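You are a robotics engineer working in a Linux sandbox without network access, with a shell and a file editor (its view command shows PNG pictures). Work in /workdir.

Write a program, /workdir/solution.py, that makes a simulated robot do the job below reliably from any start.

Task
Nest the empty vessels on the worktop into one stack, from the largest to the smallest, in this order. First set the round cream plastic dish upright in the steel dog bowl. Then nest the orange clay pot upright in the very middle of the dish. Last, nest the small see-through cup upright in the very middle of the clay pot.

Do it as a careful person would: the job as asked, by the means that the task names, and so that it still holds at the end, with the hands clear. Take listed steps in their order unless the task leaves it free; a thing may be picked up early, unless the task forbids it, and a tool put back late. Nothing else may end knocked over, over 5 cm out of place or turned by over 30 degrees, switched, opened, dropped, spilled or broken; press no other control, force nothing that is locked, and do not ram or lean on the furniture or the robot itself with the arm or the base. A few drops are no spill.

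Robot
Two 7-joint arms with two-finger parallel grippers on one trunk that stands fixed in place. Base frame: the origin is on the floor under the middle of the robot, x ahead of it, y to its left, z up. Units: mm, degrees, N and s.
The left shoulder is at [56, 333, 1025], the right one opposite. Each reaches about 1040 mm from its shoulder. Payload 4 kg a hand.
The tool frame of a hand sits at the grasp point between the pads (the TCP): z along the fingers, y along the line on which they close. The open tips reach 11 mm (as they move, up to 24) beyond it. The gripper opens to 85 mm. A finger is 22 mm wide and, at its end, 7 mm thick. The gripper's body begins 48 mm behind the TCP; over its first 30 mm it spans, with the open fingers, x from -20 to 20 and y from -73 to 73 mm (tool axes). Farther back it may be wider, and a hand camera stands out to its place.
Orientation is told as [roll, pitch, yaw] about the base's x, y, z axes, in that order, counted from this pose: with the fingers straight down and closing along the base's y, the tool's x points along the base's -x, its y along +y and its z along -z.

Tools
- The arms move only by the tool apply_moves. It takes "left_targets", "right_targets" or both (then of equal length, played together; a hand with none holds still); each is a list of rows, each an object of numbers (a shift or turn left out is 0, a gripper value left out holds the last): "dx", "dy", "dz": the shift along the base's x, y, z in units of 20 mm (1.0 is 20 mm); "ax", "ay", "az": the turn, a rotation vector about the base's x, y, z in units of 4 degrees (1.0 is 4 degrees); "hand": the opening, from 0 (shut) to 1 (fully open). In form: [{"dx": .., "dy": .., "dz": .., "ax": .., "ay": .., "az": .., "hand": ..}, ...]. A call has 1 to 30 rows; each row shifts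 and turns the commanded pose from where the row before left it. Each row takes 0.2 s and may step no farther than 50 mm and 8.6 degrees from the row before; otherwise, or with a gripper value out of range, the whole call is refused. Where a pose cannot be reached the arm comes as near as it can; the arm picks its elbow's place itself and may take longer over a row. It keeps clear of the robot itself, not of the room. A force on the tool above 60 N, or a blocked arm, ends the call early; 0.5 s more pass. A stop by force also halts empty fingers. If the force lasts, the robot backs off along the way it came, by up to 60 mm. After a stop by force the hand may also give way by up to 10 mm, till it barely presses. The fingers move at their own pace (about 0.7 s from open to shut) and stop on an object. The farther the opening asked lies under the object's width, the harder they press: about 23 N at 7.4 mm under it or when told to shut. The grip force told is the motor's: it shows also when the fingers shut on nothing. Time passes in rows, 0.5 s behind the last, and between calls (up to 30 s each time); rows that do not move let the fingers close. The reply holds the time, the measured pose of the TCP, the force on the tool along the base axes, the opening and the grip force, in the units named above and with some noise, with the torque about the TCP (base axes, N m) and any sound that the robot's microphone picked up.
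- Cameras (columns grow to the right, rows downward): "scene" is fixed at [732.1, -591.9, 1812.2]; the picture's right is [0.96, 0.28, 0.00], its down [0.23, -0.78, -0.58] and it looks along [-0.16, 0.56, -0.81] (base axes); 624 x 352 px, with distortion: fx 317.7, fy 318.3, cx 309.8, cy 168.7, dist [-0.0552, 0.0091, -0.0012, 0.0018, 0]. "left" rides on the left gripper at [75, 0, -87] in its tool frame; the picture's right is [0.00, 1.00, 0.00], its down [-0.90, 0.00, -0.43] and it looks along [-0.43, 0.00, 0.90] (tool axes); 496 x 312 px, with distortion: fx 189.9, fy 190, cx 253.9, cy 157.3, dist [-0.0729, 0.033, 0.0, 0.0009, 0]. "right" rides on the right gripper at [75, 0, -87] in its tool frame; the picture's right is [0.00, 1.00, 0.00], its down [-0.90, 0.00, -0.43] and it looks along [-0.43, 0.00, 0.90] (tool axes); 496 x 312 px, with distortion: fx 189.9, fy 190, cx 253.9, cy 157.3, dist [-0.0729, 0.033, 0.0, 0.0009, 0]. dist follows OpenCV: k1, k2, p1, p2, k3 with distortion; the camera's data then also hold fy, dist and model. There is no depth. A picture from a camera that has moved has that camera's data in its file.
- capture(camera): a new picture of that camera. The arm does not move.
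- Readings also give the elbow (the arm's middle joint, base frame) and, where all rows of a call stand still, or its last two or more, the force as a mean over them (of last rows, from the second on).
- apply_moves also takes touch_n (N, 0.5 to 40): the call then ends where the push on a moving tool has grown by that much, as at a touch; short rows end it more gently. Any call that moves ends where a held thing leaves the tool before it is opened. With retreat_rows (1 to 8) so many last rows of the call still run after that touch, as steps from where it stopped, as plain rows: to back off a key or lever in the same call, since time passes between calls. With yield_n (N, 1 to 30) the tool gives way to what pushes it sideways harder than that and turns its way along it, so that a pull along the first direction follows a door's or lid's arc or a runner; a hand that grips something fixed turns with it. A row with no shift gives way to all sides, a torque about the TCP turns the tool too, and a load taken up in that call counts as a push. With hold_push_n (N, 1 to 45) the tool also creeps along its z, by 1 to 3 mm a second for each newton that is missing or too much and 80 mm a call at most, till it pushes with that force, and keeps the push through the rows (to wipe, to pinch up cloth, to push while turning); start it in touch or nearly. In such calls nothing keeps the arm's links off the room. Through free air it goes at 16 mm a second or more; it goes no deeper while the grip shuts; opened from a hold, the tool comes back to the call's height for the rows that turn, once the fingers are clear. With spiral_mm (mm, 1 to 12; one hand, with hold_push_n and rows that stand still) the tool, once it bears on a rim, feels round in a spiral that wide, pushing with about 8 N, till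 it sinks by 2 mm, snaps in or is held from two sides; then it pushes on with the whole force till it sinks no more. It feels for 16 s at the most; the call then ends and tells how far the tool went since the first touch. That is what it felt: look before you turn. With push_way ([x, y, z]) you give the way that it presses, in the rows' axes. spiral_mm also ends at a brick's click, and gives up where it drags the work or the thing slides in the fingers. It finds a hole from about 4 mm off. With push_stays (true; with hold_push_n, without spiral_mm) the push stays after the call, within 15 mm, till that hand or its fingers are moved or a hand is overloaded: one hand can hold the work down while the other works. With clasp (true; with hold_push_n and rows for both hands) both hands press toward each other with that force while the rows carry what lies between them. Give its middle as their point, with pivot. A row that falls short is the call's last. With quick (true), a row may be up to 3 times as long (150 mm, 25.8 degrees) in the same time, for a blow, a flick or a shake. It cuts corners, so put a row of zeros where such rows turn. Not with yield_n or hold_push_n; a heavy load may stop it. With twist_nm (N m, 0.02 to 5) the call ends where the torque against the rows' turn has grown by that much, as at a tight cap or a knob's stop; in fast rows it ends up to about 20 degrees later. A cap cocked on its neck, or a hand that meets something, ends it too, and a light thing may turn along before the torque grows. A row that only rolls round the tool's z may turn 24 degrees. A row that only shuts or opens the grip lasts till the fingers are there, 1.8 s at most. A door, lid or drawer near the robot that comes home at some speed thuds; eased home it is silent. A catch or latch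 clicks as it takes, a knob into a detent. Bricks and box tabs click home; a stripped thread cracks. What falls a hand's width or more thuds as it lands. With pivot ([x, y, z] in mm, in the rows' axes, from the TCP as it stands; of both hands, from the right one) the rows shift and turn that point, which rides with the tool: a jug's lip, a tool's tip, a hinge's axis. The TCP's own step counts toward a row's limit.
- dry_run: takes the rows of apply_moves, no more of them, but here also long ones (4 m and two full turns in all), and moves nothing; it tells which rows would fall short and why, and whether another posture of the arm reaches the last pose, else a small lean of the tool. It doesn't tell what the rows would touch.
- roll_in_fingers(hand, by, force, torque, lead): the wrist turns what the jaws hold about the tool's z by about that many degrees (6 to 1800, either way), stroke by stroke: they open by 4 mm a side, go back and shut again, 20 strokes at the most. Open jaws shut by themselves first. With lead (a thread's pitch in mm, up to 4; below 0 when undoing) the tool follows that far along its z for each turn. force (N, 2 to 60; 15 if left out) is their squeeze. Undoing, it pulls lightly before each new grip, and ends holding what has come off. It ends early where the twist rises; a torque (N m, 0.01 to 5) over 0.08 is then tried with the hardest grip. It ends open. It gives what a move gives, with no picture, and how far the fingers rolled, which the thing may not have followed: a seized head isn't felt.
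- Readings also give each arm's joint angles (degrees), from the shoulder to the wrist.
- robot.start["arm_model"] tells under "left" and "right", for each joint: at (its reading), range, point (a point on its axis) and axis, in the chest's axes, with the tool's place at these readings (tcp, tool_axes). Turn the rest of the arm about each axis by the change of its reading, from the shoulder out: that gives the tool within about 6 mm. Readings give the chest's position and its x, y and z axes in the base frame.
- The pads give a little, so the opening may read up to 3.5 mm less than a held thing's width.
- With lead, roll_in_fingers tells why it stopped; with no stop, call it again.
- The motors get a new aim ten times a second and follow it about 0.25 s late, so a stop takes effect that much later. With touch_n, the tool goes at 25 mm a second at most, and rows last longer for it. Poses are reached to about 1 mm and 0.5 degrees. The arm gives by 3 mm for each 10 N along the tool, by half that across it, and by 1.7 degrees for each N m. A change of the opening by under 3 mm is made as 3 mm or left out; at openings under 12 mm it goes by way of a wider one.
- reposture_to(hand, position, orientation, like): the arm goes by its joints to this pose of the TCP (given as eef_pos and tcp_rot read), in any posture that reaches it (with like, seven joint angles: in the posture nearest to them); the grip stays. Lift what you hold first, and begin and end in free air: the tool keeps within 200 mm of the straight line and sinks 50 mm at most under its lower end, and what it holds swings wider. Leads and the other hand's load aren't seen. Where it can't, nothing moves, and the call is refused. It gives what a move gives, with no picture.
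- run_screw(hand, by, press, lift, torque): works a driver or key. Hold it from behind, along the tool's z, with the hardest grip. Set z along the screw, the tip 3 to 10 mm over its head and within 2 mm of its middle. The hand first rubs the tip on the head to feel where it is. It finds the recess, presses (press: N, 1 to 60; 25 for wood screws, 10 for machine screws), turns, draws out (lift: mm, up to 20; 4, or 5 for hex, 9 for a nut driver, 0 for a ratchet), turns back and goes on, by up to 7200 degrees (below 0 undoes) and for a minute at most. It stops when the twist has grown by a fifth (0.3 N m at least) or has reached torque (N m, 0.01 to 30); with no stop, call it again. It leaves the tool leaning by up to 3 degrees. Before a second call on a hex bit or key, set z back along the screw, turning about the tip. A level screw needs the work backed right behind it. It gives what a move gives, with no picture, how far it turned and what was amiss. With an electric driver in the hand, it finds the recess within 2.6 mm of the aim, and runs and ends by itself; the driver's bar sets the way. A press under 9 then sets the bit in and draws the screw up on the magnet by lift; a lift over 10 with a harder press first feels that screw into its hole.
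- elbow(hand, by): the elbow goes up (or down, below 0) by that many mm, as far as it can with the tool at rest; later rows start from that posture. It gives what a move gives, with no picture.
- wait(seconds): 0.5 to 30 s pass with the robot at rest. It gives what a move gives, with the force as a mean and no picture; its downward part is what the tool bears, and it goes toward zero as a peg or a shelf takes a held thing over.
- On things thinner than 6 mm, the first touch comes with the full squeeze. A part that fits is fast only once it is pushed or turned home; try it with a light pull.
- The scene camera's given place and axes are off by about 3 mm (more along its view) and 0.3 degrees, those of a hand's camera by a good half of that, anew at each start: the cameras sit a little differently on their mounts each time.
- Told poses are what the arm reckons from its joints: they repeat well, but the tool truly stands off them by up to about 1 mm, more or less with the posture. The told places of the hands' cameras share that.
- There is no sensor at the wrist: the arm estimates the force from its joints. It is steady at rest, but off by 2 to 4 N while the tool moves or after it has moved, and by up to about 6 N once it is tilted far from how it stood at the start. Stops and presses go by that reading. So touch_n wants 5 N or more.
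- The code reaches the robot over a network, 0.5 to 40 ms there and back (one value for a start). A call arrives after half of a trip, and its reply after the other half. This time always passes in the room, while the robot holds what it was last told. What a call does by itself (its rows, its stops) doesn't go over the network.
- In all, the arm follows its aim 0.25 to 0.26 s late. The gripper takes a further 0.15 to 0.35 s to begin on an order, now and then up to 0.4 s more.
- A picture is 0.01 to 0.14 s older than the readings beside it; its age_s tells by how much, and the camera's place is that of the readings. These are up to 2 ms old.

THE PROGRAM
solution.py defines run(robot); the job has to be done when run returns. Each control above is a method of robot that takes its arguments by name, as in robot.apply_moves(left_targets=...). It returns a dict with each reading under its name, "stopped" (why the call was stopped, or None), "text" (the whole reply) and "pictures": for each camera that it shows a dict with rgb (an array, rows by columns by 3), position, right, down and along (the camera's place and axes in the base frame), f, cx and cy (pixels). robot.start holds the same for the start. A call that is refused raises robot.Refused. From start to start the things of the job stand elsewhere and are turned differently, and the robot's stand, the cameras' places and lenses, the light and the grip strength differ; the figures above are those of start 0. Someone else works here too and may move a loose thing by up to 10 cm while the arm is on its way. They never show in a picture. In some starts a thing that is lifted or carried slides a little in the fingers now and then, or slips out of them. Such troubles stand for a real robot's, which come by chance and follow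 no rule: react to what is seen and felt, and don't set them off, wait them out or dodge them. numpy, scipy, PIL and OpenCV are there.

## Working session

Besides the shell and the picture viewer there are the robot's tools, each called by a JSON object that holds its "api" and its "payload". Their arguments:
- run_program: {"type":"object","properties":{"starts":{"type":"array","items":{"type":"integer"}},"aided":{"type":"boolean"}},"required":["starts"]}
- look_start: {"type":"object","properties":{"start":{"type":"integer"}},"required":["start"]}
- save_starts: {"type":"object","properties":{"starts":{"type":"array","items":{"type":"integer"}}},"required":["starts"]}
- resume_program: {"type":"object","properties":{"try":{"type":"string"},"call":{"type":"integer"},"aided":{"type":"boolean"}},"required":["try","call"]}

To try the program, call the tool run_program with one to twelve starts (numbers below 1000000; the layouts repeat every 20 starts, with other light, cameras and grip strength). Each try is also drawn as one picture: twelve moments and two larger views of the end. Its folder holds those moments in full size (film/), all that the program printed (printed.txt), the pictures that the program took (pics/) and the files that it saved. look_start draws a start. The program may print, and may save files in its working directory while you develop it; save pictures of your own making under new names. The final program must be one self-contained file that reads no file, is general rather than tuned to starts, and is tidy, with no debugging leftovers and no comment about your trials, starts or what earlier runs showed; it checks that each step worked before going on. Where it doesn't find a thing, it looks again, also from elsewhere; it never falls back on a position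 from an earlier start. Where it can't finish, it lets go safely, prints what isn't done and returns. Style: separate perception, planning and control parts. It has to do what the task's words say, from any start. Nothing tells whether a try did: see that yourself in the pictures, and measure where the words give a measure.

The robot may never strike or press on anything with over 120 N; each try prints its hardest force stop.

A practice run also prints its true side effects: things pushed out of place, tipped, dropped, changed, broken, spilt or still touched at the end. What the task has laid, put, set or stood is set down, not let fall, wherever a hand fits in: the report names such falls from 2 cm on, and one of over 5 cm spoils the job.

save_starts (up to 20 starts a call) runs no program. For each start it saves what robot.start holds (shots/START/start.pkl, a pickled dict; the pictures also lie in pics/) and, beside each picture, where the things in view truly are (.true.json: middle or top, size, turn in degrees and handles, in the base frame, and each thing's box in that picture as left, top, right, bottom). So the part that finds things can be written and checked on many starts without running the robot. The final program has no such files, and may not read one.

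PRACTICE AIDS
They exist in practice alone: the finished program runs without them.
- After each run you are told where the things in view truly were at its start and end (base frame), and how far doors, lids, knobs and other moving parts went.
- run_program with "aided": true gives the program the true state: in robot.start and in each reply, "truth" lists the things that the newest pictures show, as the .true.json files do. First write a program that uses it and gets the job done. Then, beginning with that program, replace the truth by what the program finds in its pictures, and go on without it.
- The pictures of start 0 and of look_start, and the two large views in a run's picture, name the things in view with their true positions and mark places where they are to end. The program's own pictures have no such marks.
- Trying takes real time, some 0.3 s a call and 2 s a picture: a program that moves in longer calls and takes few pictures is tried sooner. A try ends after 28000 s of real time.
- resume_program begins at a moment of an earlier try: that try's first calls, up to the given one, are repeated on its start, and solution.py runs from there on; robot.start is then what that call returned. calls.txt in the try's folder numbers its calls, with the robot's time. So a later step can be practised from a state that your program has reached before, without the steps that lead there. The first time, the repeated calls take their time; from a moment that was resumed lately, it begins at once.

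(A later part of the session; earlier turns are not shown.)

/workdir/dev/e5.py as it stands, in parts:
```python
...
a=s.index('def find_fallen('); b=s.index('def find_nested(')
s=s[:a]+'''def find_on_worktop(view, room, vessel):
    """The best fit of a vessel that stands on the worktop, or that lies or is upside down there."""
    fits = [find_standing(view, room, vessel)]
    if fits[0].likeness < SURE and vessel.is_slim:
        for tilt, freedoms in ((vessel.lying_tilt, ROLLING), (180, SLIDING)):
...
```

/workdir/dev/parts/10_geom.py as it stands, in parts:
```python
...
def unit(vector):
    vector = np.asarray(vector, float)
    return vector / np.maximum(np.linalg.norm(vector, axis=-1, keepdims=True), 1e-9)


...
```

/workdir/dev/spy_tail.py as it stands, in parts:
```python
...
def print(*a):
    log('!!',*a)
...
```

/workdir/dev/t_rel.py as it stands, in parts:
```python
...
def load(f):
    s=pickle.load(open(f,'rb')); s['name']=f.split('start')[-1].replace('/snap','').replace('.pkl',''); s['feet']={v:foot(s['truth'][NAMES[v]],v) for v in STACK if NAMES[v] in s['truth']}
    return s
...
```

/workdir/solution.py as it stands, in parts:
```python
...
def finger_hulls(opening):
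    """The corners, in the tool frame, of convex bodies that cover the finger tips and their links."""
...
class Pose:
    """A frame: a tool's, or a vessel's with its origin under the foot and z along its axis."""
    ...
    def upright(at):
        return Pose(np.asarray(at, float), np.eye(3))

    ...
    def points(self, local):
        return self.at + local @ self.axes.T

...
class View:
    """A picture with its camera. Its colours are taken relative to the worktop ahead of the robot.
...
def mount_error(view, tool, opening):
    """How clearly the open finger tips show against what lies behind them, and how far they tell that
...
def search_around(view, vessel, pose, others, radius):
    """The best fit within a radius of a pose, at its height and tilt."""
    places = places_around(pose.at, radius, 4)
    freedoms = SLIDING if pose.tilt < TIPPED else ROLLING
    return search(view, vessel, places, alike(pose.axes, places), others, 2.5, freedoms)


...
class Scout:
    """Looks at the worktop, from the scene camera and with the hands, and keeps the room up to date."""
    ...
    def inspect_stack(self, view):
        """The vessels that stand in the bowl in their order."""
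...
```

View /tmp/ev.png

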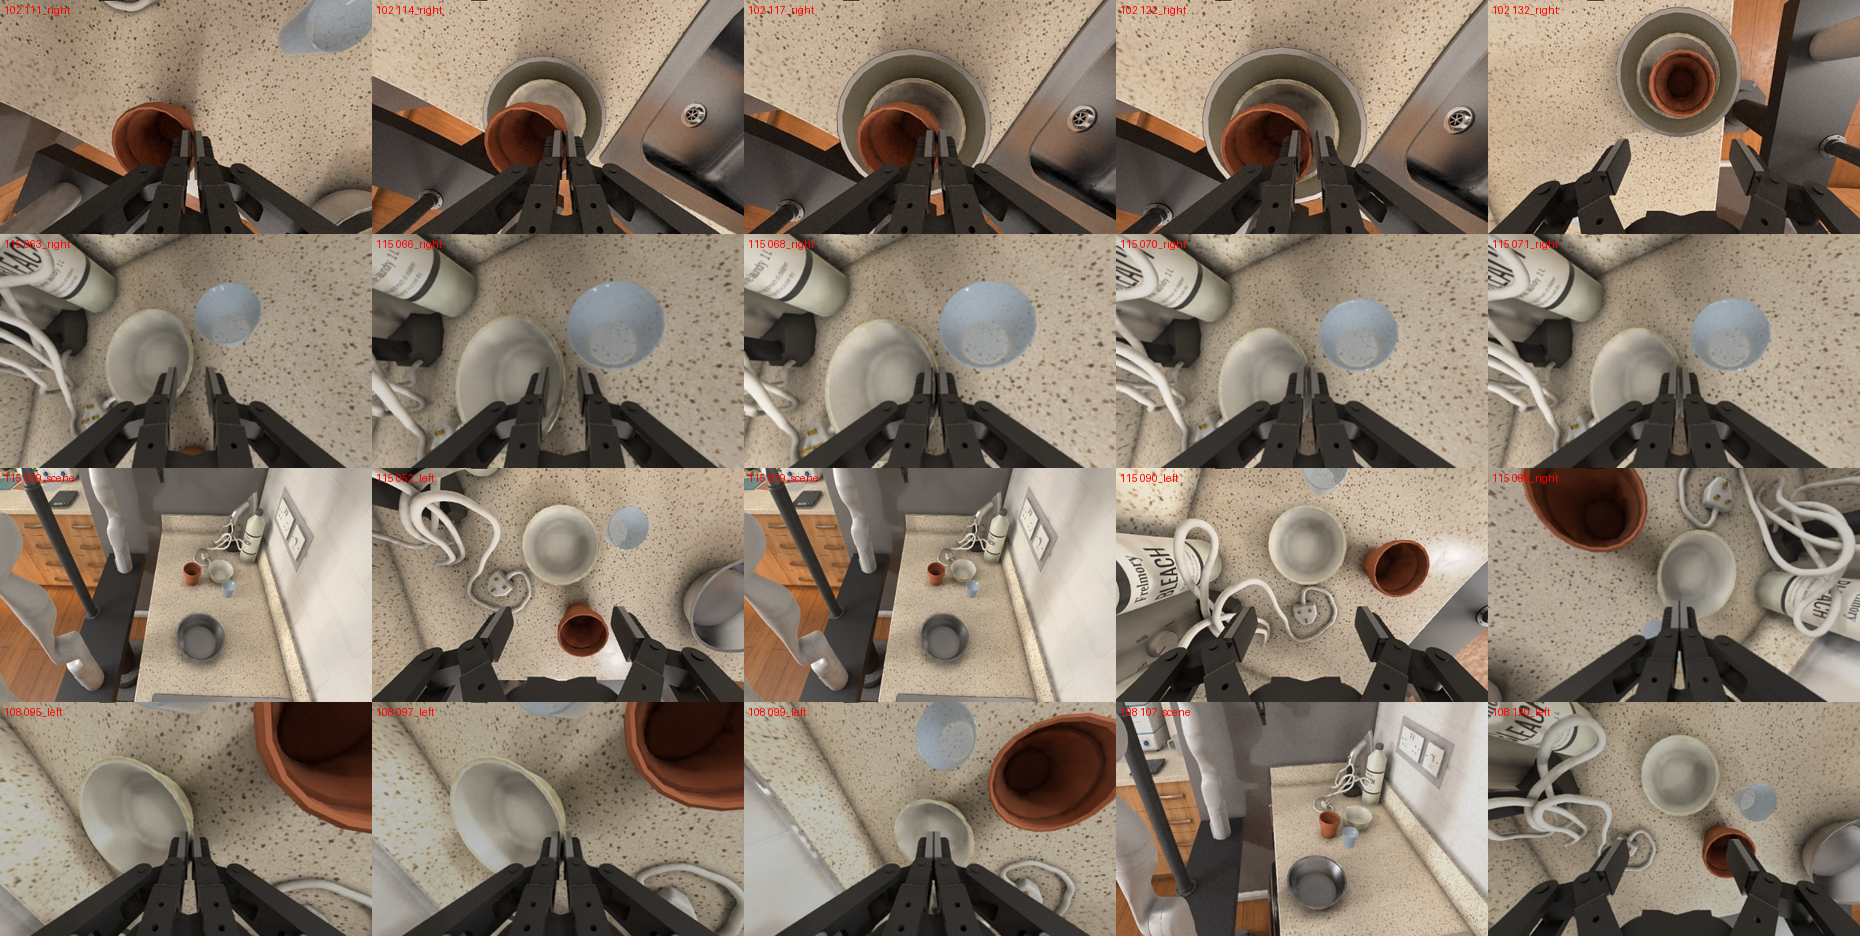

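{"api": "run_program", "payload": {"starts": [48200,913401,7762,250343,66124,381005,1946,570287,829368,14509,702650,33371]}}

```text
start 48200: the program ran to its end; ended at 349 s after 182 calls; force stops 0; side effects: none; picture: runs/026_start48200/film.png
truly, at the start (base frame, mm): soaking dish middle [795.0, 275.0, 934.0], turned -90.0 degrees; dog bowl middle [654.0, -279.0, 937.0], turned 101.0 degrees; clay pot middle [501.0, 206.0, 950.0], turned 62.0 degrees; dosing cup middle [619.0, 22.0, 939.0], turned -47.0 degrees; washer programme dial middle [405.0, -106.0, 809.0], turned to 0.0 degrees (shut 0.0, open 315.0); washer start key middle [404.0, -196.0, 796.0], slid to -0.0 (shut 0.0, open 2.0); washer delay key middle [403.0, 0.0, 790.0], slid to -0.0 (shut 0.0, open 2.0); iron plug middle [674.0, 301.0, 925.0], turned -140.0 degrees; soap drawer middle [482.0, 257.0, 790.0], slid to 0.0 (shut 0.0, open 190.0); washer extra rinse key middle [403.0, 48.0, 790.0], slid to -0.0 (shut 0.0, open 2.0); washer temperature key middle [403.0, 126.0, 790.0], slid to -0.0 (shut 0.0, open 2.0); washer spin key middle [403.0, 91.0, 790.0], slid to -0.0 (shut 0.0, open 2.0); iron cord middle [757.0, 326.0, 991.0]
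truly, at the end (base frame, mm): soaking dish middle [650.0, -280.0, 938.0], turned -93.0 degrees; dog bowl middle [653.0, -280.0, 937.0], turned 101.0 degrees; clay pot middle [649.0, -281.0, 958.0], turned 42.0 degrees; dosing cup middle [649.0, -281.0, 951.0], turned -44.0 degrees
truly, parts that move: washer programme dial turns from 0 (shut) to 315 (open) degrees: 0 at the start, 0 to 0 on the way, 0 at the end; washer start key slides from 0 (shut) to 2 (open) mm: -0 at the start, -0 to -0 on the way, -0 at the end; washer delay key slides from 0 (shut) to 2 (open) mm: -0 at the start, -0 to -0 on the way, -0 at the end; soap drawer slides from 0 (shut) to 190 (open) mm: 0 at the start, 0 to 0 on the way, 0 at the end; washer extra rinse key slides from 0 (shut) to 2 (open) mm: -0 at the start, -0 to -0 on the way, -0 at the end; washer temperature key slides from 0 (shut) to 2 (open) mm: -0 at the start, -0 to -0 on the way, -0 at the end; washer spin key slides from 0 (shut) to 2 (open) mm: -0 at the start, -0 to -0 on the way, -0 at the end; black iron heat dial turns from 0 (shut) to 240 (open) degrees: 0 at the start, 0 to 0 on the way, 0 at the end
Looking again: the clay pot or something near it has been moved.
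The stack is complete.

start 913401: the program ran to its end; ended at 260 s after 136 calls; force stops 0; side effects: none; picture: runs/026_start913401/film.png
truly, at the start (base frame, mm): soaking dish middle [695.0, 225.0, 934.0], turned -90.0 degrees; dog bowl middle [415.0, -250.0, 937.0], turned -57.0 degrees; clay pot middle [353.0, 55.0, 950.0], turned 37.0 degrees; dosing cup middle [661.0, -206.0, 939.0], turned -176.0 degrees; iron plug middle [574.0, 251.0, 925.0], turned -140.0 degrees; washer programme dial middle [305.0, -156.0, 809.0], turned to 0.0 degrees (shut 0.0, open 315.0); iron cord middle [657.0, 276.0, 991.0]; washer temperature key middle [303.0, 76.0, 790.0], slid to -0.0 (shut 0.0, open 2.0); soap drawer middle [382.0, 207.0, 790.0], slid to 0.0 (shut 0.0, open 190.0); washer start key middle [304.0, -246.0, 796.0], slid to -0.0 (shut 0.0, open 2.0); washer spin key middle [303.0, 41.0, 790.0], slid to -0.0 (shut 0.0, open 2.0); washer delay key middle [303.0, -50.0, 790.0], slid to -0.0 (shut 0.0, open 2.0); washer extra rinse key middle [303.0, -2.0, 790.0], slid to -0.0 (shut 0.0, open 2.0)
truly, at the end (base frame, mm): soaking dish middle [416.0, -249.0, 938.0], turned -81.0 degrees; dog bowl middle [415.0, -250.0, 937.0], turned -57.0 degrees; clay pot middle [417.0, -248.0, 958.0], turned 36.0 degrees; dosing cup middle [417.0, -248.0, 951.0], turned -176.0 degrees; iron cord middle [657.0, 276.0, 991.0]; iron plug middle [574.0, 251.0, 925.0], turned -140.0 degrees
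truly, parts that move: washer programme dial turns from 0 (shut) to 315 (open) degrees: 0 at the start, 0 to 0 on the way, 0 at the end; washer temperature key slides from 0 (shut) to 2 (open) mm: -0 at the start, -0 to -0 on the way, -0 at the end; soap drawer slides from 0 (shut) to 190 (open) mm: 0 at the start, 0 to 0 on the way, 0 at the end; washer start key slides from 0 (shut) to 2 (open) mm: -0 at the start, -0 to -0 on the way, -0 at the end; washer spin key slides from 0 (shut) to 2 (open) mm: -0 at the start, -0 to -0 on the way, -0 at the end; washer delay key slides from 0 (shut) to 2 (open) mm: -0 at the start, -0 to -0 on the way, -0 at the end; washer extra rinse key slides from 0 (shut) to 2 (open) mm: -0 at the start, -0 to -0 on the way, -0 at the end; black iron heat dial turns from 0 (shut) to 240 (open) degrees: 0 at the start, 0 to 0 on the way, 0 at the end
The stack is complete.

start 7762: the program ran to its end; ended at 293 s after 150 calls; force stops 0; side effects: none; picture: runs/026_start7762/film.png
truly, at the start (base frame, mm): soaking dish middle [795.0, 275.0, 934.0], turned -90.0 degrees; dog bowl middle [497.0, -232.0, 937.0], turned -100.0 degrees; clay pot middle [506.0, 159.0, 950.0], turned 168.0 degrees; dosing cup middle [700.0, 54.0, 939.0], turned 87.0 degrees; washer programme dial middle [405.0, -106.0, 809.0], turned to 0.0 degrees (shut 0.0, open 315.0); washer delay key middle [403.0, 0.0, 790.0], slid to -0.0 (shut 0.0, open 2.0); washer extra rinse key middle [403.0, 48.0, 790.0], slid to -0.0 (shut 0.0, open 2.0); washer start key middle [404.0, -196.0, 796.0], slid to -0.0 (shut 0.0, open 2.0); washer spin key middle [403.0, 91.0, 790.0], slid to -0.0 (shut 0.0, open 2.0)
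truly, at the end (base frame, mm): soaking dish middle [500.0, -233.0, 938.0], turned -90.0 degrees; dog bowl middle [497.0, -232.0, 937.0], turned -100.0 degrees; clay pot middle [500.0, -234.0, 958.0], turned 172.0 degrees; dosing cup middle [500.0, -234.0, 951.0], turned 97.0 degrees
truly, parts that move: washer programme dial turns from 0 (shut) to 315 (open) degrees: 0 at the start, 0 to 0 on the way, 0 at the end; washer delay key slides from 0 (shut) to 2 (open) mm: -0 at the start, -0 to -0 on the way, -0 at the end; washer extra rinse key slides from 0 (shut) to 2 (open) mm: -0 at the start, -0 to -0 on the way, -0 at the end; washer start key slides from 0 (shut) to 2 (open) mm: -0 at the start, -0 to -0 on the way, -0 at the end; washer spin key slides from 0 (shut) to 2 (open) mm: -0 at the start, -0 to -0 on the way, -0 at the end; black iron heat dial turns from 0 (shut) to 240 (open) degrees: 0 at the start, 0 to 0 on the way, 0 at the end; soap drawer slides from 0 (shut) to 190 (open) mm: 0 at the start, 0 to 0 on the way, 0 at the end; left tiled wall socket switch turns from -10 (shut) to 10 (open) degrees: -10 at the start, -10 to -10 on the way, -10 at the end
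The stack is complete.

start 250343: the program ran to its end; ended at 330 s after 182 calls; force stops 0; side effects: none; picture: runs/026_start250343/film.png
truly, at the start (base frame, mm): soaking dish middle [795.0, 275.0, 934.0], turned -90.0 degrees; dog bowl middle [511.0, -113.0, 937.0], turned -109.0 degrees; clay pot middle [467.0, 216.0, 950.0], turned -61.0 degrees; dosing cup middle [773.0, 19.0, 939.0], turned 114.0 degrees; soap drawer middle [482.0, 257.0, 790.0], slid to 0.0 (shut 0.0, open 190.0); iron plug middle [674.0, 301.0, 925.0], turned -140.0 degrees; washer programme dial middle [405.0, -106.0, 809.0], turned to 0.0 degrees (shut 0.0, open 315.0); washer temperature key middle [403.0, 126.0, 790.0], slid to -0.0 (shut 0.0, open 2.0); washer delay key middle [403.0, 0.0, 790.0], slid to -0.0 (shut 0.0, open 2.0); washer extra rinse key middle [403.0, 48.0, 790.0], slid to -0.0 (shut 0.0, open 2.0); washer spin key middle [403.0, 91.0, 790.0], slid to -0.0 (shut 0.0, open 2.0); iron cord middle [757.0, 326.0, 991.0]
truly, at the end (base frame, mm): soaking dish middle [510.0, -111.0, 938.0], turned -88.0 degrees; dog bowl middle [511.0, -113.0, 937.0], turned -109.0 degrees; clay pot middle [511.0, -110.0, 958.0], turned -70.0 degrees; dosing cup middle [512.0, -110.0, 951.0], turned 100.0 degrees
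truly, parts that move: soap drawer slides from 0 (shut) to 190 (open) mm: 0 at the start, 0 to 0 on the way, 0 at the end; washer programme dial turns from 0 (shut) to 315 (open) degrees: 0 at the start, 0 to 0 on the way, 0 at the end; washer temperature key slides from 0 (shut) to 2 (open) mm: -0 at the start, -0 to -0 on the way, -0 at the end; washer delay key slides from 0 (shut) to 2 (open) mm: -0 at the start, -0 to -0 on the way, -0 at the end; washer extra rinse key slides from 0 (shut) to 2 (open) mm: -0 at the start, -0 to -0 on the way, -0 at the end; washer spin key slides from 0 (shut) to 2 (open) mm: -0 at the start, -0 to -0 on the way, -0 at the end; washer start key slides from 0 (shut) to 2 (open) mm: -0 at the start, -0 to -0 on the way, -0 at the end; black iron heat dial turns from 0 (shut) to 240 (open) degrees: 0 at the start, 0 to 0 on the way, 0 at the end
Looking again: the cup or something near it has been moved.
The stack is complete.

start 66124: the program ran to its end; ended at 404 s after 208 calls; force stops 0; side effects: none; picture: runs/026_start66124/film.png
truly, at the start (base frame, mm): soaking dish middle [695.0, 275.0, 934.0], turned -90.0 degrees; dog bowl middle [506.0, -251.0, 937.0], turned -60.0 degrees; clay pot middle [558.0, 134.0, 950.0], turned 98.0 degrees; dosing cup middle [680.0, 55.0, 939.0], turned 1.0 degrees; iron plug middle [574.0, 301.0, 925.0], turned -140.0 degrees; iron cord middle [657.0, 326.0, 991.0]; washer programme dial middle [305.0, -106.0, 809.0], turned to 0.0 degrees (shut 0.0, open 315.0); soap drawer middle [382.0, 257.0, 790.0], slid to 0.0 (shut 0.0, open 190.0); washer start key middle [304.0, -196.0, 796.0], slid to -0.0 (shut 0.0, open 2.0); black iron heat dial middle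 [759.0, 403.0, 1030.0], turned to 0.0 degrees (shut 0.0, open 240.0)
truly, at the end (base frame, mm): soaking dish middle [507.0, -251.0, 938.0], turned -90.0 degrees; dog bowl middle [506.0, -251.0, 937.0], turned -60.0 degrees; clay pot middle [508.0, -251.0, 958.0], turned 97.0 degrees; dosing cup middle [508.0, -251.0, 951.0], turned -10.0 degrees; iron cord middle [657.0, 326.0, 991.0]; iron plug middle [574.0, 301.0, 925.0], turned -140.0 degrees
truly, parts that move: washer programme dial turns from 0 (shut) to 315 (open) degrees: 0 at the start, 0 to 0 on the way, 0 at the end; soap drawer slides from 0 (shut) to 190 (open) mm: 0 at the start, 0 to 0 on the way, 0 at the end; washer start key slides from 0 (shut) to 2 (open) mm: -0 at the start, -0 to -0 on the way, -0 at the end; black iron heat dial turns from 0 (shut) to 240 (open) degrees: 0 at the start, 0 to 0 on the way, 0 at the end; right tiled wall socket switch turns from -10 (shut) to 10 (open) degrees: -10 at the start, -10 to -10 on the way, -10 at the end; washer spur switch turns from -10 (shut) to 10 (open) degrees: 10 at the start, 10 to 10 on the way, 10 at the end
Looking again: the cup is not where the hand should hold it.
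The stack is complete.

start 381005: the program ran to its end; ended at 304 s after 168 calls; force stops 0; side effects: none; picture: runs/026_start381005/film.png
truly, at the start (base frame, mm): soaking dish middle [795.0, 225.0, 934.0], turned -90.0 degrees; dog bowl middle [646.0, -315.0, 937.0], turned 144.0 degrees; clay pot middle [616.0, 19.0, 950.0], turned 13.0 degrees; dosing cup middle [670.0, -94.0, 939.0], turned 152.0 degrees; washer programme dial middle [405.0, -156.0, 809.0], turned to 0.0 degrees (shut 0.0, open 315.0); washer delay key middle [403.0, -50.0, 790.0], slid to -0.0 (shut 0.0, open 2.0); washer temperature key middle [403.0, 76.0, 790.0], slid to -0.0 (shut 0.0, open 2.0); washer extra rinse key middle [403.0, -2.0, 790.0], slid to -0.0 (shut 0.0, open 2.0); washer start key middle [404.0, -246.0, 796.0], slid to -0.0 (shut 0.0, open 2.0); washer spin key middle [403.0, 41.0, 790.0], slid to -0.0 (shut 0.0, open 2.0); soap drawer middle [482.0, 207.0, 790.0], slid to 0.0 (shut 0.0, open 190.0); iron plug middle [674.0, 251.0, 925.0], turned -140.0 degrees
truly, at the end (base frame, mm): soaking dish middle [645.0, -313.0, 938.0], turned -87.0 degrees; dog bowl middle [646.0, -315.0, 937.0], turned 144.0 degrees; clay pot middle [645.0, -313.0, 958.0], turned 8.0 degrees; dosing cup middle [644.0, -314.0, 951.0], turned 153.0 degrees
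truly, parts that move: washer programme dial turns from 0 (shut) to 315 (open) degrees: 0 at the start, 0 to 0 on the way, 0 at the end; washer delay key slides from 0 (shut) to 2 (open) mm: -0 at the start, -0 to -0 on the way, -0 at the end; washer temperature key slides from 0 (shut) to 2 (open) mm: -0 at the start, -0 to -0 on the way, -0 at the end; washer extra rinse key slides from 0 (shut) to 2 (open) mm: -0 at the start, -0 to -0 on the way, -0 at the end; washer start key slides from 0 (shut) to 2 (open) mm: -0 at the start, -0 to -0 on the way, -0 at the end; washer spin key slides from 0 (shut) to 2 (open) mm: -0 at the start, -0 to -0 on the way, -0 at the end; soap drawer slides from 0 (shut) to 190 (open) mm: 0 at the start, 0 to 0 on the way, 0 at the end; black iron heat dial turns from 0 (shut) to 240 (open) degrees: 0 at the start, 0 to 0 on the way, 0 at the end
Looking again: the cup or something near it has been moved.
The stack is complete.

start 1946: the program ran to its end; ended at 383 s after 196 calls; force stops 0; side effects: none; picture: runs/026_start1946/film.png
truly, at the start (base frame, mm): soaking dish middle [745.0, 275.0, 934.0], turned -90.0 degrees; dog bowl middle [533.0, -252.0, 937.0], turned 8.0 degrees; clay pot middle [629.0, 75.0, 950.0], turned -168.0 degrees; dosing cup middle [707.0, -136.0, 939.0], turned -164.0 degrees; washer temperature key middle [353.0, 126.0, 790.0], slid to -0.0 (shut 0.0, open 2.0); washer spin key middle [353.0, 91.0, 790.0], slid to -0.0 (shut 0.0, open 2.0); washer programme dial middle [355.0, -106.0, 809.0], turned to 0.0 degrees (shut 0.0, open 315.0); iron plug middle [624.0, 301.0, 925.0], turned -140.0 degrees; washer extra rinse key middle [353.0, 48.0, 790.0], slid to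 -0.0 (shut 0.0, open 2.0); soap drawer middle [432.0, 257.0, 790.0], slid to 0.0 (shut 0.0, open 190.0); washer start key middle [354.0, -196.0, 796.0], slid to -0.0 (shut 0.0, open 2.0); washer delay key middle [353.0, 0.0, 790.0], slid to -0.0 (shut 0.0, open 2.0); iron cord middle [707.0, 326.0, 991.0]
truly, at the end (base frame, mm): soaking dish middle [537.0, -252.0, 938.0], turned -89.0 degrees; dog bowl middle [533.0, -252.0, 937.0], turned 8.0 degrees; clay pot middle [537.0, -253.0, 958.0], turned -173.0 degrees; dosing cup middle [536.0, -253.0, 951.0], turned -162.0 degrees
truly, parts that move: washer temperature key slides from 0 (shut) to 2 (open) mm: -0 at the start, -0 to -0 on the way, -0 at the end; washer spin key slides from 0 (shut) to 2 (open) mm: -0 at the start, -0 to -0 on the way, -0 at the end; washer programme dial turns from 0 (shut) to 315 (open) degrees: 0 at the start, 0 to 0 on the way, 0 at the end; washer extra rinse key slides from 0 (shut) to 2 (open) mm: -0 at the start, -0 to -0 on the way, -0 at the end; soap drawer slides from 0 (shut) to 190 (open) mm: 0 at the start, 0 to 0 on the way, 0 at the end; washer start key slides from 0 (shut) to 2 (open) mm: -0 at the start, -0 to -0 on the way, -0 at the end; washer delay key slides from 0 (shut) to 2 (open) mm: -0 at the start, -0 to -0 on the way, -0 at the end; black iron heat dial turns from 0 (shut) to 240 (open) degrees: 0 at the start, 0 to 0 on the way, 0 at the end
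Looking again: the dish is not where the hand should hold it.
The stack is complete.

start 570287: the program ran to its end; ended at 313 s after 158 calls; force stops 0; side effects: none; picture: runs/026_start570287/film.png
truly, at the start (base frame, mm): soaking dish middle [795.0, 225.0, 934.0], turned -90.0 degrees; dog bowl middle [646.0, -231.0, 937.0], turned -11.0 degrees; clay pot middle [694.0, 68.0, 950.0], turned -80.0 degrees; dosing cup middle [773.0, -45.0, 939.0], turned -34.0 degrees; washer temperature key middle [403.0, 76.0, 790.0], slid to -0.0 (shut 0.0, open 2.0); washer spin key middle [403.0, 41.0, 790.0], slid to -0.0 (shut 0.0, open 2.0); washer programme dial middle [405.0, -156.0, 809.0], turned to 0.0 degrees (shut 0.0, open 315.0); soap drawer middle [482.0, 207.0, 790.0], slid to 0.0 (shut 0.0, open 190.0); washer extra rinse key middle [403.0, -2.0, 790.0], slid to -0.0 (shut 0.0, open 2.0); iron plug middle [674.0, 251.0, 925.0], turned -140.0 degrees; washer start key middle [404.0, -246.0, 796.0], slid to -0.0 (shut 0.0, open 2.0); washer delay key middle [403.0, -50.0, 790.0], slid to -0.0 (shut 0.0, open 2.0)
truly, at the end (base frame, mm): soaking dish middle [646.0, -232.0, 938.0], turned -93.0 degrees; dog bowl middle [646.0, -231.0, 937.0], turned -11.0 degrees; clay pot middle [648.0, -232.0, 958.0], turned -84.0 degrees; dosing cup middle [648.0, -232.0, 951.0], turned -40.0 degrees
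truly, parts that move: washer temperature key slides from 0 (shut) to 2 (open) mm: -0 at the start, -0 to -0 on the way, -0 at the end; washer spin key slides from 0 (shut) to 2 (open) mm: -0 at the start, -0 to -0 on the way, -0 at the end; washer programme dial turns from 0 (shut) to 315 (open) degrees: 0 at the start, 0 to 0 on the way, 0 at the end; soap drawer slides from 0 (shut) to 190 (open) mm: 0 at the start, 0 to 0 on the way, 0 at the end; washer extra rinse key slides from 0 (shut) to 2 (open) mm: -0 at the start, -0 to -0 on the way, -0 at the end; washer start key slides from 0 (shut) to 2 (open) mm: -0 at the start, -0 to -0 on the way, -0 at the end; washer delay key slides from 0 (shut) to 2 (open) mm: -0 at the start, -0 to -0 on the way, -0 at the end; black iron heat dial turns from 0 (shut) to 240 (open) degrees: 0 at the start, 0 to 0 on the way, 0 at the end
Looking again: the clay pot or something near it has been moved.
The stack is complete.

start 829368: the program ran to its end; ended at 344 s after 180 calls; force stops 0; side effects: none; picture: runs/026_start829368/film.png
truly, at the start (base frame, mm): soaking dish middle [745.0, 225.0, 934.0], turned -90.0 degrees; dog bowl middle [483.0, -213.0, 937.0], turned 9.0 degrees; clay pot middle [589.0, 47.0, 950.0], turned -180.0 degrees; dosing cup middle [722.0, 23.0, 939.0], turned -149.0 degrees; washer programme dial middle [355.0, -156.0, 809.0], turned to 0.0 degrees (shut 0.0, open 315.0); iron plug middle [624.0, 251.0, 925.0], turned -140.0 degrees; washer temperature key middle [353.0, 76.0, 790.0], slid to -0.0 (shut 0.0, open 2.0); washer delay key middle [353.0, -50.0, 790.0], slid to -0.0 (shut 0.0, open 2.0); washer start key middle [354.0, -246.0, 796.0], slid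 to -0.0 (shut 0.0, open 2.0); soap drawer middle [432.0, 207.0, 790.0], slid to 0.0 (shut 0.0, open 190.0); washer spin key middle [353.0, 41.0, 790.0], slid to -0.0 (shut 0.0, open 2.0); washer extra rinse key middle [353.0, -2.0, 790.0], slid to -0.0 (shut 0.0, open 2.0); iron cord middle [707.0, 276.0, 991.0]
truly, at the end (base frame, mm): soaking dish middle [485.0, -215.0, 938.0], turned -78.0 degrees; dog bowl middle [483.0, -213.0, 937.0], turned 9.0 degrees; clay pot middle [485.0, -214.0, 958.0], turned 173.0 degrees; dosing cup middle [485.0, -215.0, 951.0], turned -136.0 degrees
truly, parts that move: washer programme dial turns from 0 (shut) to 315 (open) degrees: 0 at the start, 0 to 0 on the way, 0 at the end; washer temperature key slides from 0 (shut) to 2 (open) mm: -0 at the start, -0 to -0 on the way, -0 at the end; washer delay key slides from 0 (shut) to 2 (open) mm: -0 at the start, -0 to -0 on the way, -0 at the end; washer start key slides from 0 (shut) to 2 (open) mm: -0 at the start, -0 to -0 on the way, -0 at the end; soap drawer slides from 0 (shut) to 190 (open) mm: 0 at the start, 0 to 0 on the way, 0 at the end; washer spin key slides from 0 (shut) to 2 (open) mm: -0 at the start, -0 to -0 on the way, -0 at the end; washer extra rinse key slides from 0 (shut) to 2 (open) mm: -0 at the start, -0 to -0 on the way, -0 at the end; black iron heat dial turns from 0 (shut) to 240 (open) degrees: 0 at the start, 0 to 0 on the way, 0 at the end
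The stack is complete.

start 14509: the program ran to its end; ended at 256 s after 140 calls; force stops 0; side effects: none; picture: runs/026_start14509/film.png
truly, at the start (base frame, mm): soaking dish middle [745.0, 225.0, 934.0], turned -90.0 degrees; dog bowl middle [469.0, -176.0, 937.0], turned -37.0 degrees; clay pot middle [524.0, 44.0, 950.0], turned -54.0 degrees; dosing cup middle [716.0, -225.0, 939.0], turned 129.0 degrees; washer programme dial middle [355.0, -156.0, 809.0], turned to 0.0 degrees (shut 0.0, open 315.0); washer delay key middle [353.0, -50.0, 790.0], slid to -0.0 (shut 0.0, open 2.0); washer start key middle [354.0, -246.0, 796.0], slid to -0.0 (shut 0.0, open 2.0); washer extra rinse key middle [353.0, -2.0, 790.0], slid to -0.0 (shut 0.0, open 2.0); washer spin key middle [353.0, 41.0, 790.0], slid to -0.0 (shut 0.0, open 2.0); iron plug middle [624.0, 252.0, 925.0], turned -140.0 degrees; washer temperature key middle [353.0, 76.0, 790.0], slid to -0.0 (shut 0.0, open 2.0); soap drawer middle [432.0, 207.0, 790.0], slid to 0.0 (shut 0.0, open 190.0)
truly, at the end (base frame, mm): soaking dish middle [471.0, -173.0, 938.0], turned -100.0 degrees; dog bowl middle [469.0, -176.0, 937.0], turned -37.0 degrees; clay pot middle [470.0, -172.0, 958.0], turned -48.0 degrees; dosing cup middle [470.0, -172.0, 951.0], turned 128.0 degrees
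truly, parts that move: washer programme dial turns from 0 (shut) to 315 (open) degrees: 0 at the start, 0 to 0 on the way, 0 at the end; washer delay key slides from 0 (shut) to 2 (open) mm: -0 at the start, -0 to -0 on the way, -0 at the end; washer start key slides from 0 (shut) to 2 (open) mm: -0 at the start, -0 to -0 on the way, -0 at the end; washer extra rinse key slides from 0 (shut) to 2 (open) mm: -0 at the start, -0 to -0 on the way, -0 at the end; washer spin key slides from 0 (shut) to 2 (open) mm: -0 at the start, -0 to -0 on the way, -0 at the end; washer temperature key slides from 0 (shut) to 2 (open) mm: -0 at the start, -0 to -0 on the way, -0 at the end; soap drawer slides from 0 (shut) to 190 (open) mm: 0 at the start, 0 to 0 on the way, 0 at the end; black iron heat dial turns from 0 (shut) to 240 (open) degrees: 0 at the start, 0 to 0 on the way, 0 at the end
The stack is complete.

start 702650: the program ran to its end; ended at 271 s after 143 calls; force stops 0; side effects: none; picture: runs/026_start702650/film.png
truly, at the start (base frame, mm): soaking dish middle [695.0, 275.0, 934.0], turned -90.0 degrees; dog bowl middle [645.0, -237.0, 937.0], turned -177.0 degrees; clay pot middle [573.0, -46.0, 950.0], turned -14.0 degrees; dosing cup middle [565.0, 105.0, 939.0], turned 161.0 degrees; washer programme dial middle [305.0, -106.0, 809.0], turned to 0.0 degrees (shut 0.0, open 315.0); washer start key middle [304.0, -196.0, 796.0], slid to -0.0 (shut 0.0, open 2.0); washer delay key middle [303.0, 0.0, 790.0], slid to -0.0 (shut 0.0, open 2.0); iron plug middle [574.0, 301.0, 925.0], turned -140.0 degrees; washer extra rinse key middle [303.0, 48.0, 790.0], slid to -0.0 (shut 0.0, open 2.0); iron cord middle [657.0, 326.0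, 991.0]; washer spin key middle [303.0, 91.0, 790.0], slid to -0.0 (shut 0.0, open 2.0); washer temperature key middle [303.0, 126.0, 790.0], slid to -0.0 (shut 0.0, open 2.0); soap drawer middle [382.0, 257.0, 790.0], slid to 0.0 (shut 0.0, open 190.0)
truly, at the end (base frame, mm): soaking dish middle [644.0, -235.0, 938.0], turned -76.0 degrees; dog bowl middle [645.0, -237.0, 937.0], turned -177.0 degrees; clay pot middle [641.0, -235.0, 958.0], turned -13.0 degrees; dosing cup middle [641.0, -235.0, 951.0], turned 156.0 degrees; iron cord middle [657.0, 326.0, 991.0]; iron plug middle [574.0, 301.0, 925.0], turned -140.0 degrees
truly, parts that move: washer programme dial turns from 0 (shut) to 315 (open) degrees: 0 at the start, 0 to 0 on the way, 0 at the end; washer start key slides from 0 (shut) to 2 (open) mm: -0 at the start, -0 to -0 on the way, -0 at the end; washer delay key slides from 0 (shut) to 2 (open) mm: -0 at the start, -0 to -0 on the way, -0 at the end; washer extra rinse key slides from 0 (shut) to 2 (open) mm: -0 at the start, -0 to -0 on the way, -0 at the end; washer spin key slides from 0 (shut) to 2 (open) mm: -0 at the start, -0 to -0 on the way, -0 at the end; washer temperature key slides from 0 (shut) to 2 (open) mm: -0 at the start, -0 to -0 on the way, -0 at the end; soap drawer slides from 0 (shut) to 190 (open) mm: 0 at the start, 0 to 0 on the way, 0 at the end; washer spur switch turns from -10 (shut) to 10 (open) degrees: 10 at the start, 10 to 10 on the way, 10 at the end
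The stack is complete.

start 33371: the program ran to its end; ended at 309 s after 162 calls; force stops 0; side effects: none; picture: runs/026_start33371/film.png
truly, at the start (base frame, mm): soaking dish middle [845.0, 325.0, 934.0], turned -90.0 degrees; dog bowl middle [547.0, -111.0, 937.0], turned 99.0 degrees; clay pot middle [546.0, 92.0, 950.0], turned -151.0 degrees; dosing cup middle [758.0, 113.0, 939.0], turned 61.0 degrees; washer programme dial middle [455.0, -56.0, 809.0], turned to 0.0 degrees (shut 0.0, open 315.0); washer start key middle [454.0, -146.0, 796.0], slid to -0.0 (shut 0.0, open 2.0); washer delay key middle [453.0, 50.0, 790.0], slid to -0.0 (shut 0.0, open 2.0); washer extra rinse key middle [453.0, 98.0, 790.0], slid to -0.0 (shut 0.0, open 2.0)
truly, at the end (base frame, mm): soaking dish middle [550.0, -110.0, 938.0], turned -127.0 degrees; dog bowl middle [547.0, -111.0, 937.0], turned 99.0 degrees; clay pot middle [550.0, -110.0, 958.0], turned -153.0 degrees; dosing cup middle [550.0, -110.0, 951.0], turned 51.0 degrees
truly, parts that move: washer programme dial turns from 0 (shut) to 315 (open) degrees: 0 at the start, 0 to 0 on the way, 0 at the end; washer start key slides from 0 (shut) to 2 (open) mm: -0 at the start, -0 to -0 on the way, -0 at the end; washer delay key slides from 0 (shut) to 2 (open) mm: -0 at the start, -0 to -0 on the way, -0 at the end; washer extra rinse key slides from 0 (shut) to 2 (open) mm: -0 at the start, -0 to -0 on the way, -0 at the end; washer spin key slides from 0 (shut) to 2 (open) mm: -0 at the start, -0 to -0 on the way, -0 at the end; washer temperature key slides from 0 (shut) to 2 (open) mm: -0 at the start, -0 to -0 on the way, -0 at the end; black iron heat dial turns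 from 0 (shut) to 240 (open) degrees: 0 at the start, 0 to 0 on the way, 0 at the end; soap drawer slides from 0 (shut) to 190 (open) mm: 0 at the start, 0 to 0 on the way, 0 at the end
The stack is complete.
```

```bash
cd /workdir; ls runs/026_start702650/pics | grep png | tail -22 | tr '\n' ' '; echo; ls runs/025_start110/pics | grep png | tail -22| tr '\n' ' '; echo; cat runs/026_start702650/pics/$(ls runs/026_start702650/pics | grep json | tail -1) | tr -d '\n ' | cut -c1-700
```

```text
089_right.png 095_left.png 102_right.png 104_right.png 107_right.png 109_right.png 111_right.png 114_right.png 118_right.png 122_right.png 127_scene.png 131_right.png 137_left.png 144_right.png 146_right.png 148_right.png 150_right.png 152_right.png 155_right.png 158_right.png 166_scene.png 170_right.png 
088_right.png 094_left.png 101_right.png 104_right.png 106_right.png 108_right.png 110_right.png 113_right.png 117_right.png 121_right.png 126_scene.png 130_right.png 136_left.png 143_right.png 145_right.png 148_right.png 150_right.png 152_right.png 154_right.png 158_right.png 167_scene.png 171_right.png 
{"position":[645.4,-237.5,1195.7],"right":[0.0023,-1.0,0.0021],"down":[-0.9623,-0.0016,0.272],"along":[-0.272,-0.0026,-0.9623],"f":189.9,"cx":253.9,"cy":157.3,"fy":190.0,"dist":[-0.0729,0.033,0.0,0.0009,0],"model":"radial","age_s":0.043}
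```

```bash
cd /workdir/dev && cat > t_end.py <<'E'
import sys,glob,json,importlib.util,numpy as np,re
from PIL import Image
sp=importlib.util.spec_from_file_location('S','/workdir/solution.py'); S=importlib.util.module_from_spec(sp); sys.modules['S']=S; sp.loader.exec_module(S)
def pic(f):
    j=json.load(open(f[:-4]+'.json')); j={k:(np.array(v) if isinstance(v,list) else v) for k,v in j.items()}; j['rgb']=np.array(Image.open(f).convert('RGB')); return j
def view(f):
    p=pic(f); cam=np.column_stack([p['right'],p['down'],p['along']])
    C=np.column_stack([[0,1,0],[-0.9,0,-0.43],[-0.43,0,0.9]]).astype(float); C/=np.linalg.norm(C,axis=0)
    ax=cam@C.T; tool=S.Pose(p['position']-ax@S.CAMERA_IN_TOOL,ax)
    c,e=S.mount_error(S.View(p),tool,85.2)
    return S.View(p,[tool.points(h) for h in S.finger_hulls(85.2)],e),c,e
def measure(f):
    v,c,e=view(f); sc=S.Scout(None); R=sc.room
    R.vessels[S.BOWL]=S.search_around(v,S.BOWL,S.Pose.upright([*v.eye[:2],910]),{},60).pose
    st=sc.inspect_stack(v); st=sc.inspect_stack(v)
    return v,R,st
if __name__=='__main__':
  for d,fs in (('026_start702650',['131','170']),('025_start110',['130','171'])):
    for n in fs:
        v,R,st=measure(f'/workdir/runs/{d}/pics/{n}_right.png')
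        print(d,n,[(x.name,R.vessels[x].at[:2].round(1).tolist()) for x in st],'pot-dish',(R.vessels[S.POT].at-R.vessels[S.DISH].at)[:2].round(1))
E
python3 t_end.py
python3 - <<'E'
from PIL import Image
M=Image.new('RGB',(1500,750))
for i,f in enumerate(['026_start702650/pics/131','026_start702650/pics/170']):
    im=Image.open(f'/workdir/runs/{f}_right.png').convert('RGB').crop((254-90,104-90,254+90,104+90)).resize((750,750),Image.LANCZOS); M.paste(im,(i*750,0))
M.save('/tmp/a.png')
E
```

```text
026_start702650 131 [('dog bowl', [644.9, -237.4]), ('dish', [643.8, -235.2]), ('clay pot', [643.5, -234.3])] pot-dish [-0.3  0.9]
026_start702650 170 [('dog bowl', [644.6, -237.6]), ('dish', [643.5, -235.5]), ('clay pot', [641.2, -235.2]), ('cup', [640.9, -236.2])] pot-dish [-2.3  0.3]
025_start110 130 [('dog bowl', [644.0, -237.3]), ('dish', [644.3, -236.2]), ('clay pot', [643.9, -234.2])] pot-dish [-0.4  2. ]
025_start110 171 [('dog bowl', [643.8, -237.0]), ('dish', [643.8, -235.7]), ('clay pot', [641.1, -234.5]), ('cup', [641.1, -234.8])] pot-dish [-2.7  1.2]
```

View /tmp/a.png

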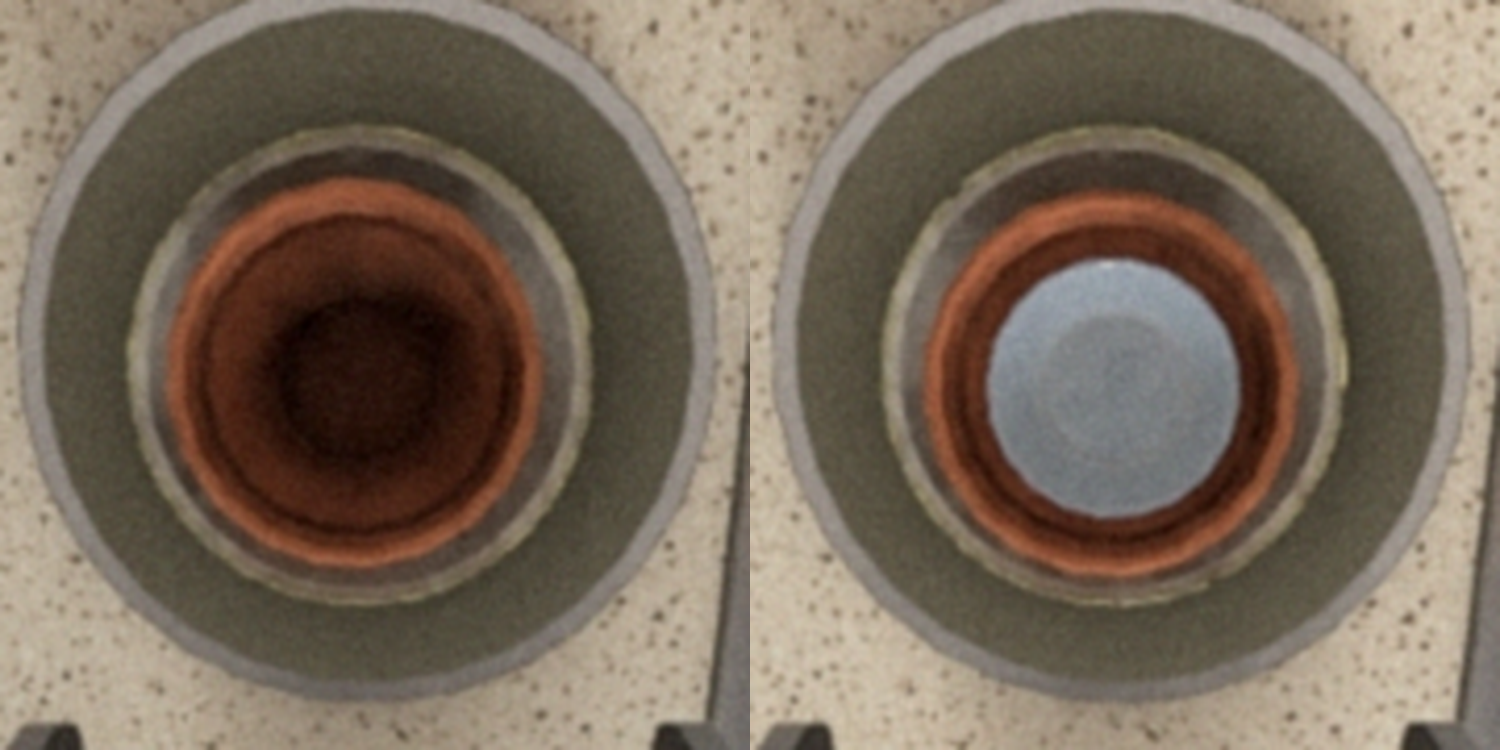

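```bash
cd /workdir/dev && cat > t_end2.py <<'E'
from t_end import *
import os
rows=[]
for d in sorted(glob.glob('/workdir/runs/'+sys.argv[1]+'_start*'),key=lambda d:int(d.split('start')[1])%20):
    fs=sorted(glob.glob(d+'/pics/*.png')); last=fs[-1]; P=pic(last)['position']
    tops=[f for f in fs if 'scene' not in f and np.linalg.norm(pic(f)['position']-P)<15]
    a,b=measure(tops[-2]),measure(tops[-1])
    if S.POT not in a[2]: print(d,'?'); continue
    pa=(a[1].vessels[S.POT].at-a[1].vessels[S.DISH].at)[:2]; pb=(b[1].vessels[S.POT].at-b[1].vessels[S.DISH].at)[:2]
    f=[f for f in fs[:-1] if 'scene' not in f][-1]; p=pic(f); cam=np.column_stack([p['right'],p['down'],p['along']])
    C=np.column_stack([[0,1,0],[-0.9,0,-0.43],[-0.43,0,0.9]]).astype(float); C/=np.linalg.norm(C,axis=0); ax=cam@C.T
    fw=S.unit(ax[:2,0]); sh=pb-pa
    print(d.split('start')[1].rjust(6),f[-9:-4],'lean %2.0f'%np.degrees(np.arccos(-ax[2,2])),'before %.1f after %.1f'%(np.linalg.norm(pa),np.linalg.norm(pb)),'shift fwd %+.1f side %+.1f'%(sh@fw,sh@[-fw[1],fw[0]]))
E
python3 t_end2.py '02[456]'
```

```text
   100 right lean  6 before 0.4 after 2.0 shift fwd -1.6 side -0.0
 48200 right lean  6 before 0.7 after 1.3 shift fwd -0.0 side -0.7
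913401 right lean  1 before 4.1 after 5.2 shift fwd +1.1 side +1.8
   101 right lean  1 before 3.4 after 3.7 shift fwd +0.3 side +0.1
   102 right lean 18 before 1.5 after 1.5 shift fwd +0.0 side +0.0
  7762 right lean 18 before 0.9 after 0.9 shift fwd +0.0 side +0.0
   103 _left lean 18 before 0.9 after 2.6 shift fwd -1.2 side +2.6
250343 right lean 18 before 1.7 after 1.4 shift fwd -0.2 side -0.2
 66124 right lean 18 before 1.3 after 1.2 shift fwd -0.3 side -0.6
   104 right lean 18 before 1.9 after 1.5 shift fwd +0.2 side +0.8
381005 right lean 12 before 0.4 after 0.4 shift fwd -0.3 side +0.2
   105 right lean  6 before 0.5 after 1.4 shift fwd -1.0 side -0.2
  1946 right lean 12 before 2.1 after 1.5 shift fwd -2.1 side +0.0
   106 right lean 12 before 0.0 after 0.6 shift fwd -0.5 side -0.4
   107 right lean 18 before 1.3 after 1.5 shift fwd -0.1 side +0.2
570287 right lean 18 before 2.2 after 1.7 shift fwd -0.7 side -0.1
829368 right lean 12 before 0.2 after 0.2 shift fwd +0.1 side -0.3
   108 right lean 12 before 1.6 after 2.0 shift fwd -0.4 side -0.2
   109 right lean  6 before 1.6 after 1.9 shift fwd -0.4 side +0.2
 14509 right lean  6 before 0.8 after 1.2 shift fwd -0.7 side +0.4
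   110 right lean  6 before 2.0 after 3.0 shift fwd -2.3 side +0.7
702650 right lean  6 before 0.9 after 2.3 shift fwd -2.0 side +0.7
   111 _left lean 18 before 1.0 after 1.7 shift fwd +0.5 side +0.6
 33371 _left lean 18 before 0.2 after 0.4 shift fwd -0.3 side -0.1
   112 right lean 12 before 0.9 after 0.9 shift fwd -0.2 side -0.3
   113 right lean 12 before 2.8 after 1.9 shift fwd -2.7 side -0.3
/workdir/runs/025_start114 ?
   115 right lean 12 before 0.9 after 0.4 shift fwd -0.3 side -0.4
   116 right lean 10 before 1.2 after 1.7 shift fwd -0.7 side -0.5
   117 right lean  6 before 0.9 after 1.1 shift fwd -0.2 side +0.2
   118 right lean  6 before 3.7 after 4.2 shift fwd +1.2 side +0.7
   119 right lean 12 before 1.2 after 1.2 shift fwd -0.2 side -0.1
```

```bash
cd /workdir/dev && cat > t_end3.py <<'E'
from t_end import *
for d in ('026_start913401','024_start101','025_start118','025_start114'):
    fs=sorted(glob.glob('/workdir/runs/'+d+'/pics/*.png')); last=fs[-1]
    v,c,e=view(last); v,R,st=measure(last)
    print(d,last[-13:],'eye',v.eye.round(),'cal %.2f'%c,e.round(1),[(R.vessels[x].at[:2].round(1).tolist()) for x in st])
    cs=[(round(view(f)[1],2),view(f)[2].round(1).tolist(),f[-13:-10]) for f in fs[3:7] if 'right' in f]; print('   ',cs)
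E
python3 t_end3.py
```

```text
026_start913401 /160_left.png eye [ 410. -253. 1197.] cal 0.36 [ 4.5 -1.7 -2.8] [[412.6, -254.5], [411.5, -253.1], [416.6, -252.3], [413.0, -253.3]]
    []
024_start101 /161_left.png eye [ 414. -253. 1201.] cal 0.40 [ 1.7 -1.2 -6.9] [[413.4, -254.2], [413.9, -251.9], [417.6, -252.3], [414.3, -253.4]]
    []
025_start118 /172_left.png eye [ 398. -262. 1203.] cal 0.38 [ 4.3 -0.7 -8.3] [[397.9, -259.4], [397.9, -265.0], [401.9, -263.6], [399.7, -264.8]]
    []
025_start114 /162_left.png eye [ 424. -173. 1199.] cal 0.15 [-2.2 -1.8 -5.9] [[425.0, -172.7]]
    []
```

```bash
cd /workdir && cmp solution.py dev/final_v1.py; for d in 026_start66124 026_start1946; do ls runs/$d/pics | grep png | sed 's/.png//; s/_right/r/; s/_left/l/; s/_scene/S/' | tr '\n' ' '; echo; done
```

```text
000l 000r 000S 006S 009r 011r 016l 018l 025l 028l 030l 033l 035l 044S 048r 056l 064r 066r 069r 076S 081r 087l 094r 096r 098r 101r 103r 107r 110r 119S 123r 129l 136r 138r 141r 143r 145r 147r 151r 157r 162S 166r 172l 179r 181r 183r 185r 187r 189r 190r 198S 202r 208l 215r 217r 219r 221r 223r 225r 228r 236S 240r 
000l 000r 000S 005S 008r 010r 015l 017l 023r 026r 029r 031r 039S 044r 051l 057l 060l 062l 064l 067l 068l 075S 079r 086l 093l 095l 097l 099l 102l 110S 113r 120l 127l 129l 131l 133l 135l 139l 142l 151S 154r 159r 164r 166r 168r 170r 173r 175r 178r 182r 187S 191r 195r 201r 203r 205r 207r 209r 211r 215r 222S 226r 
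```

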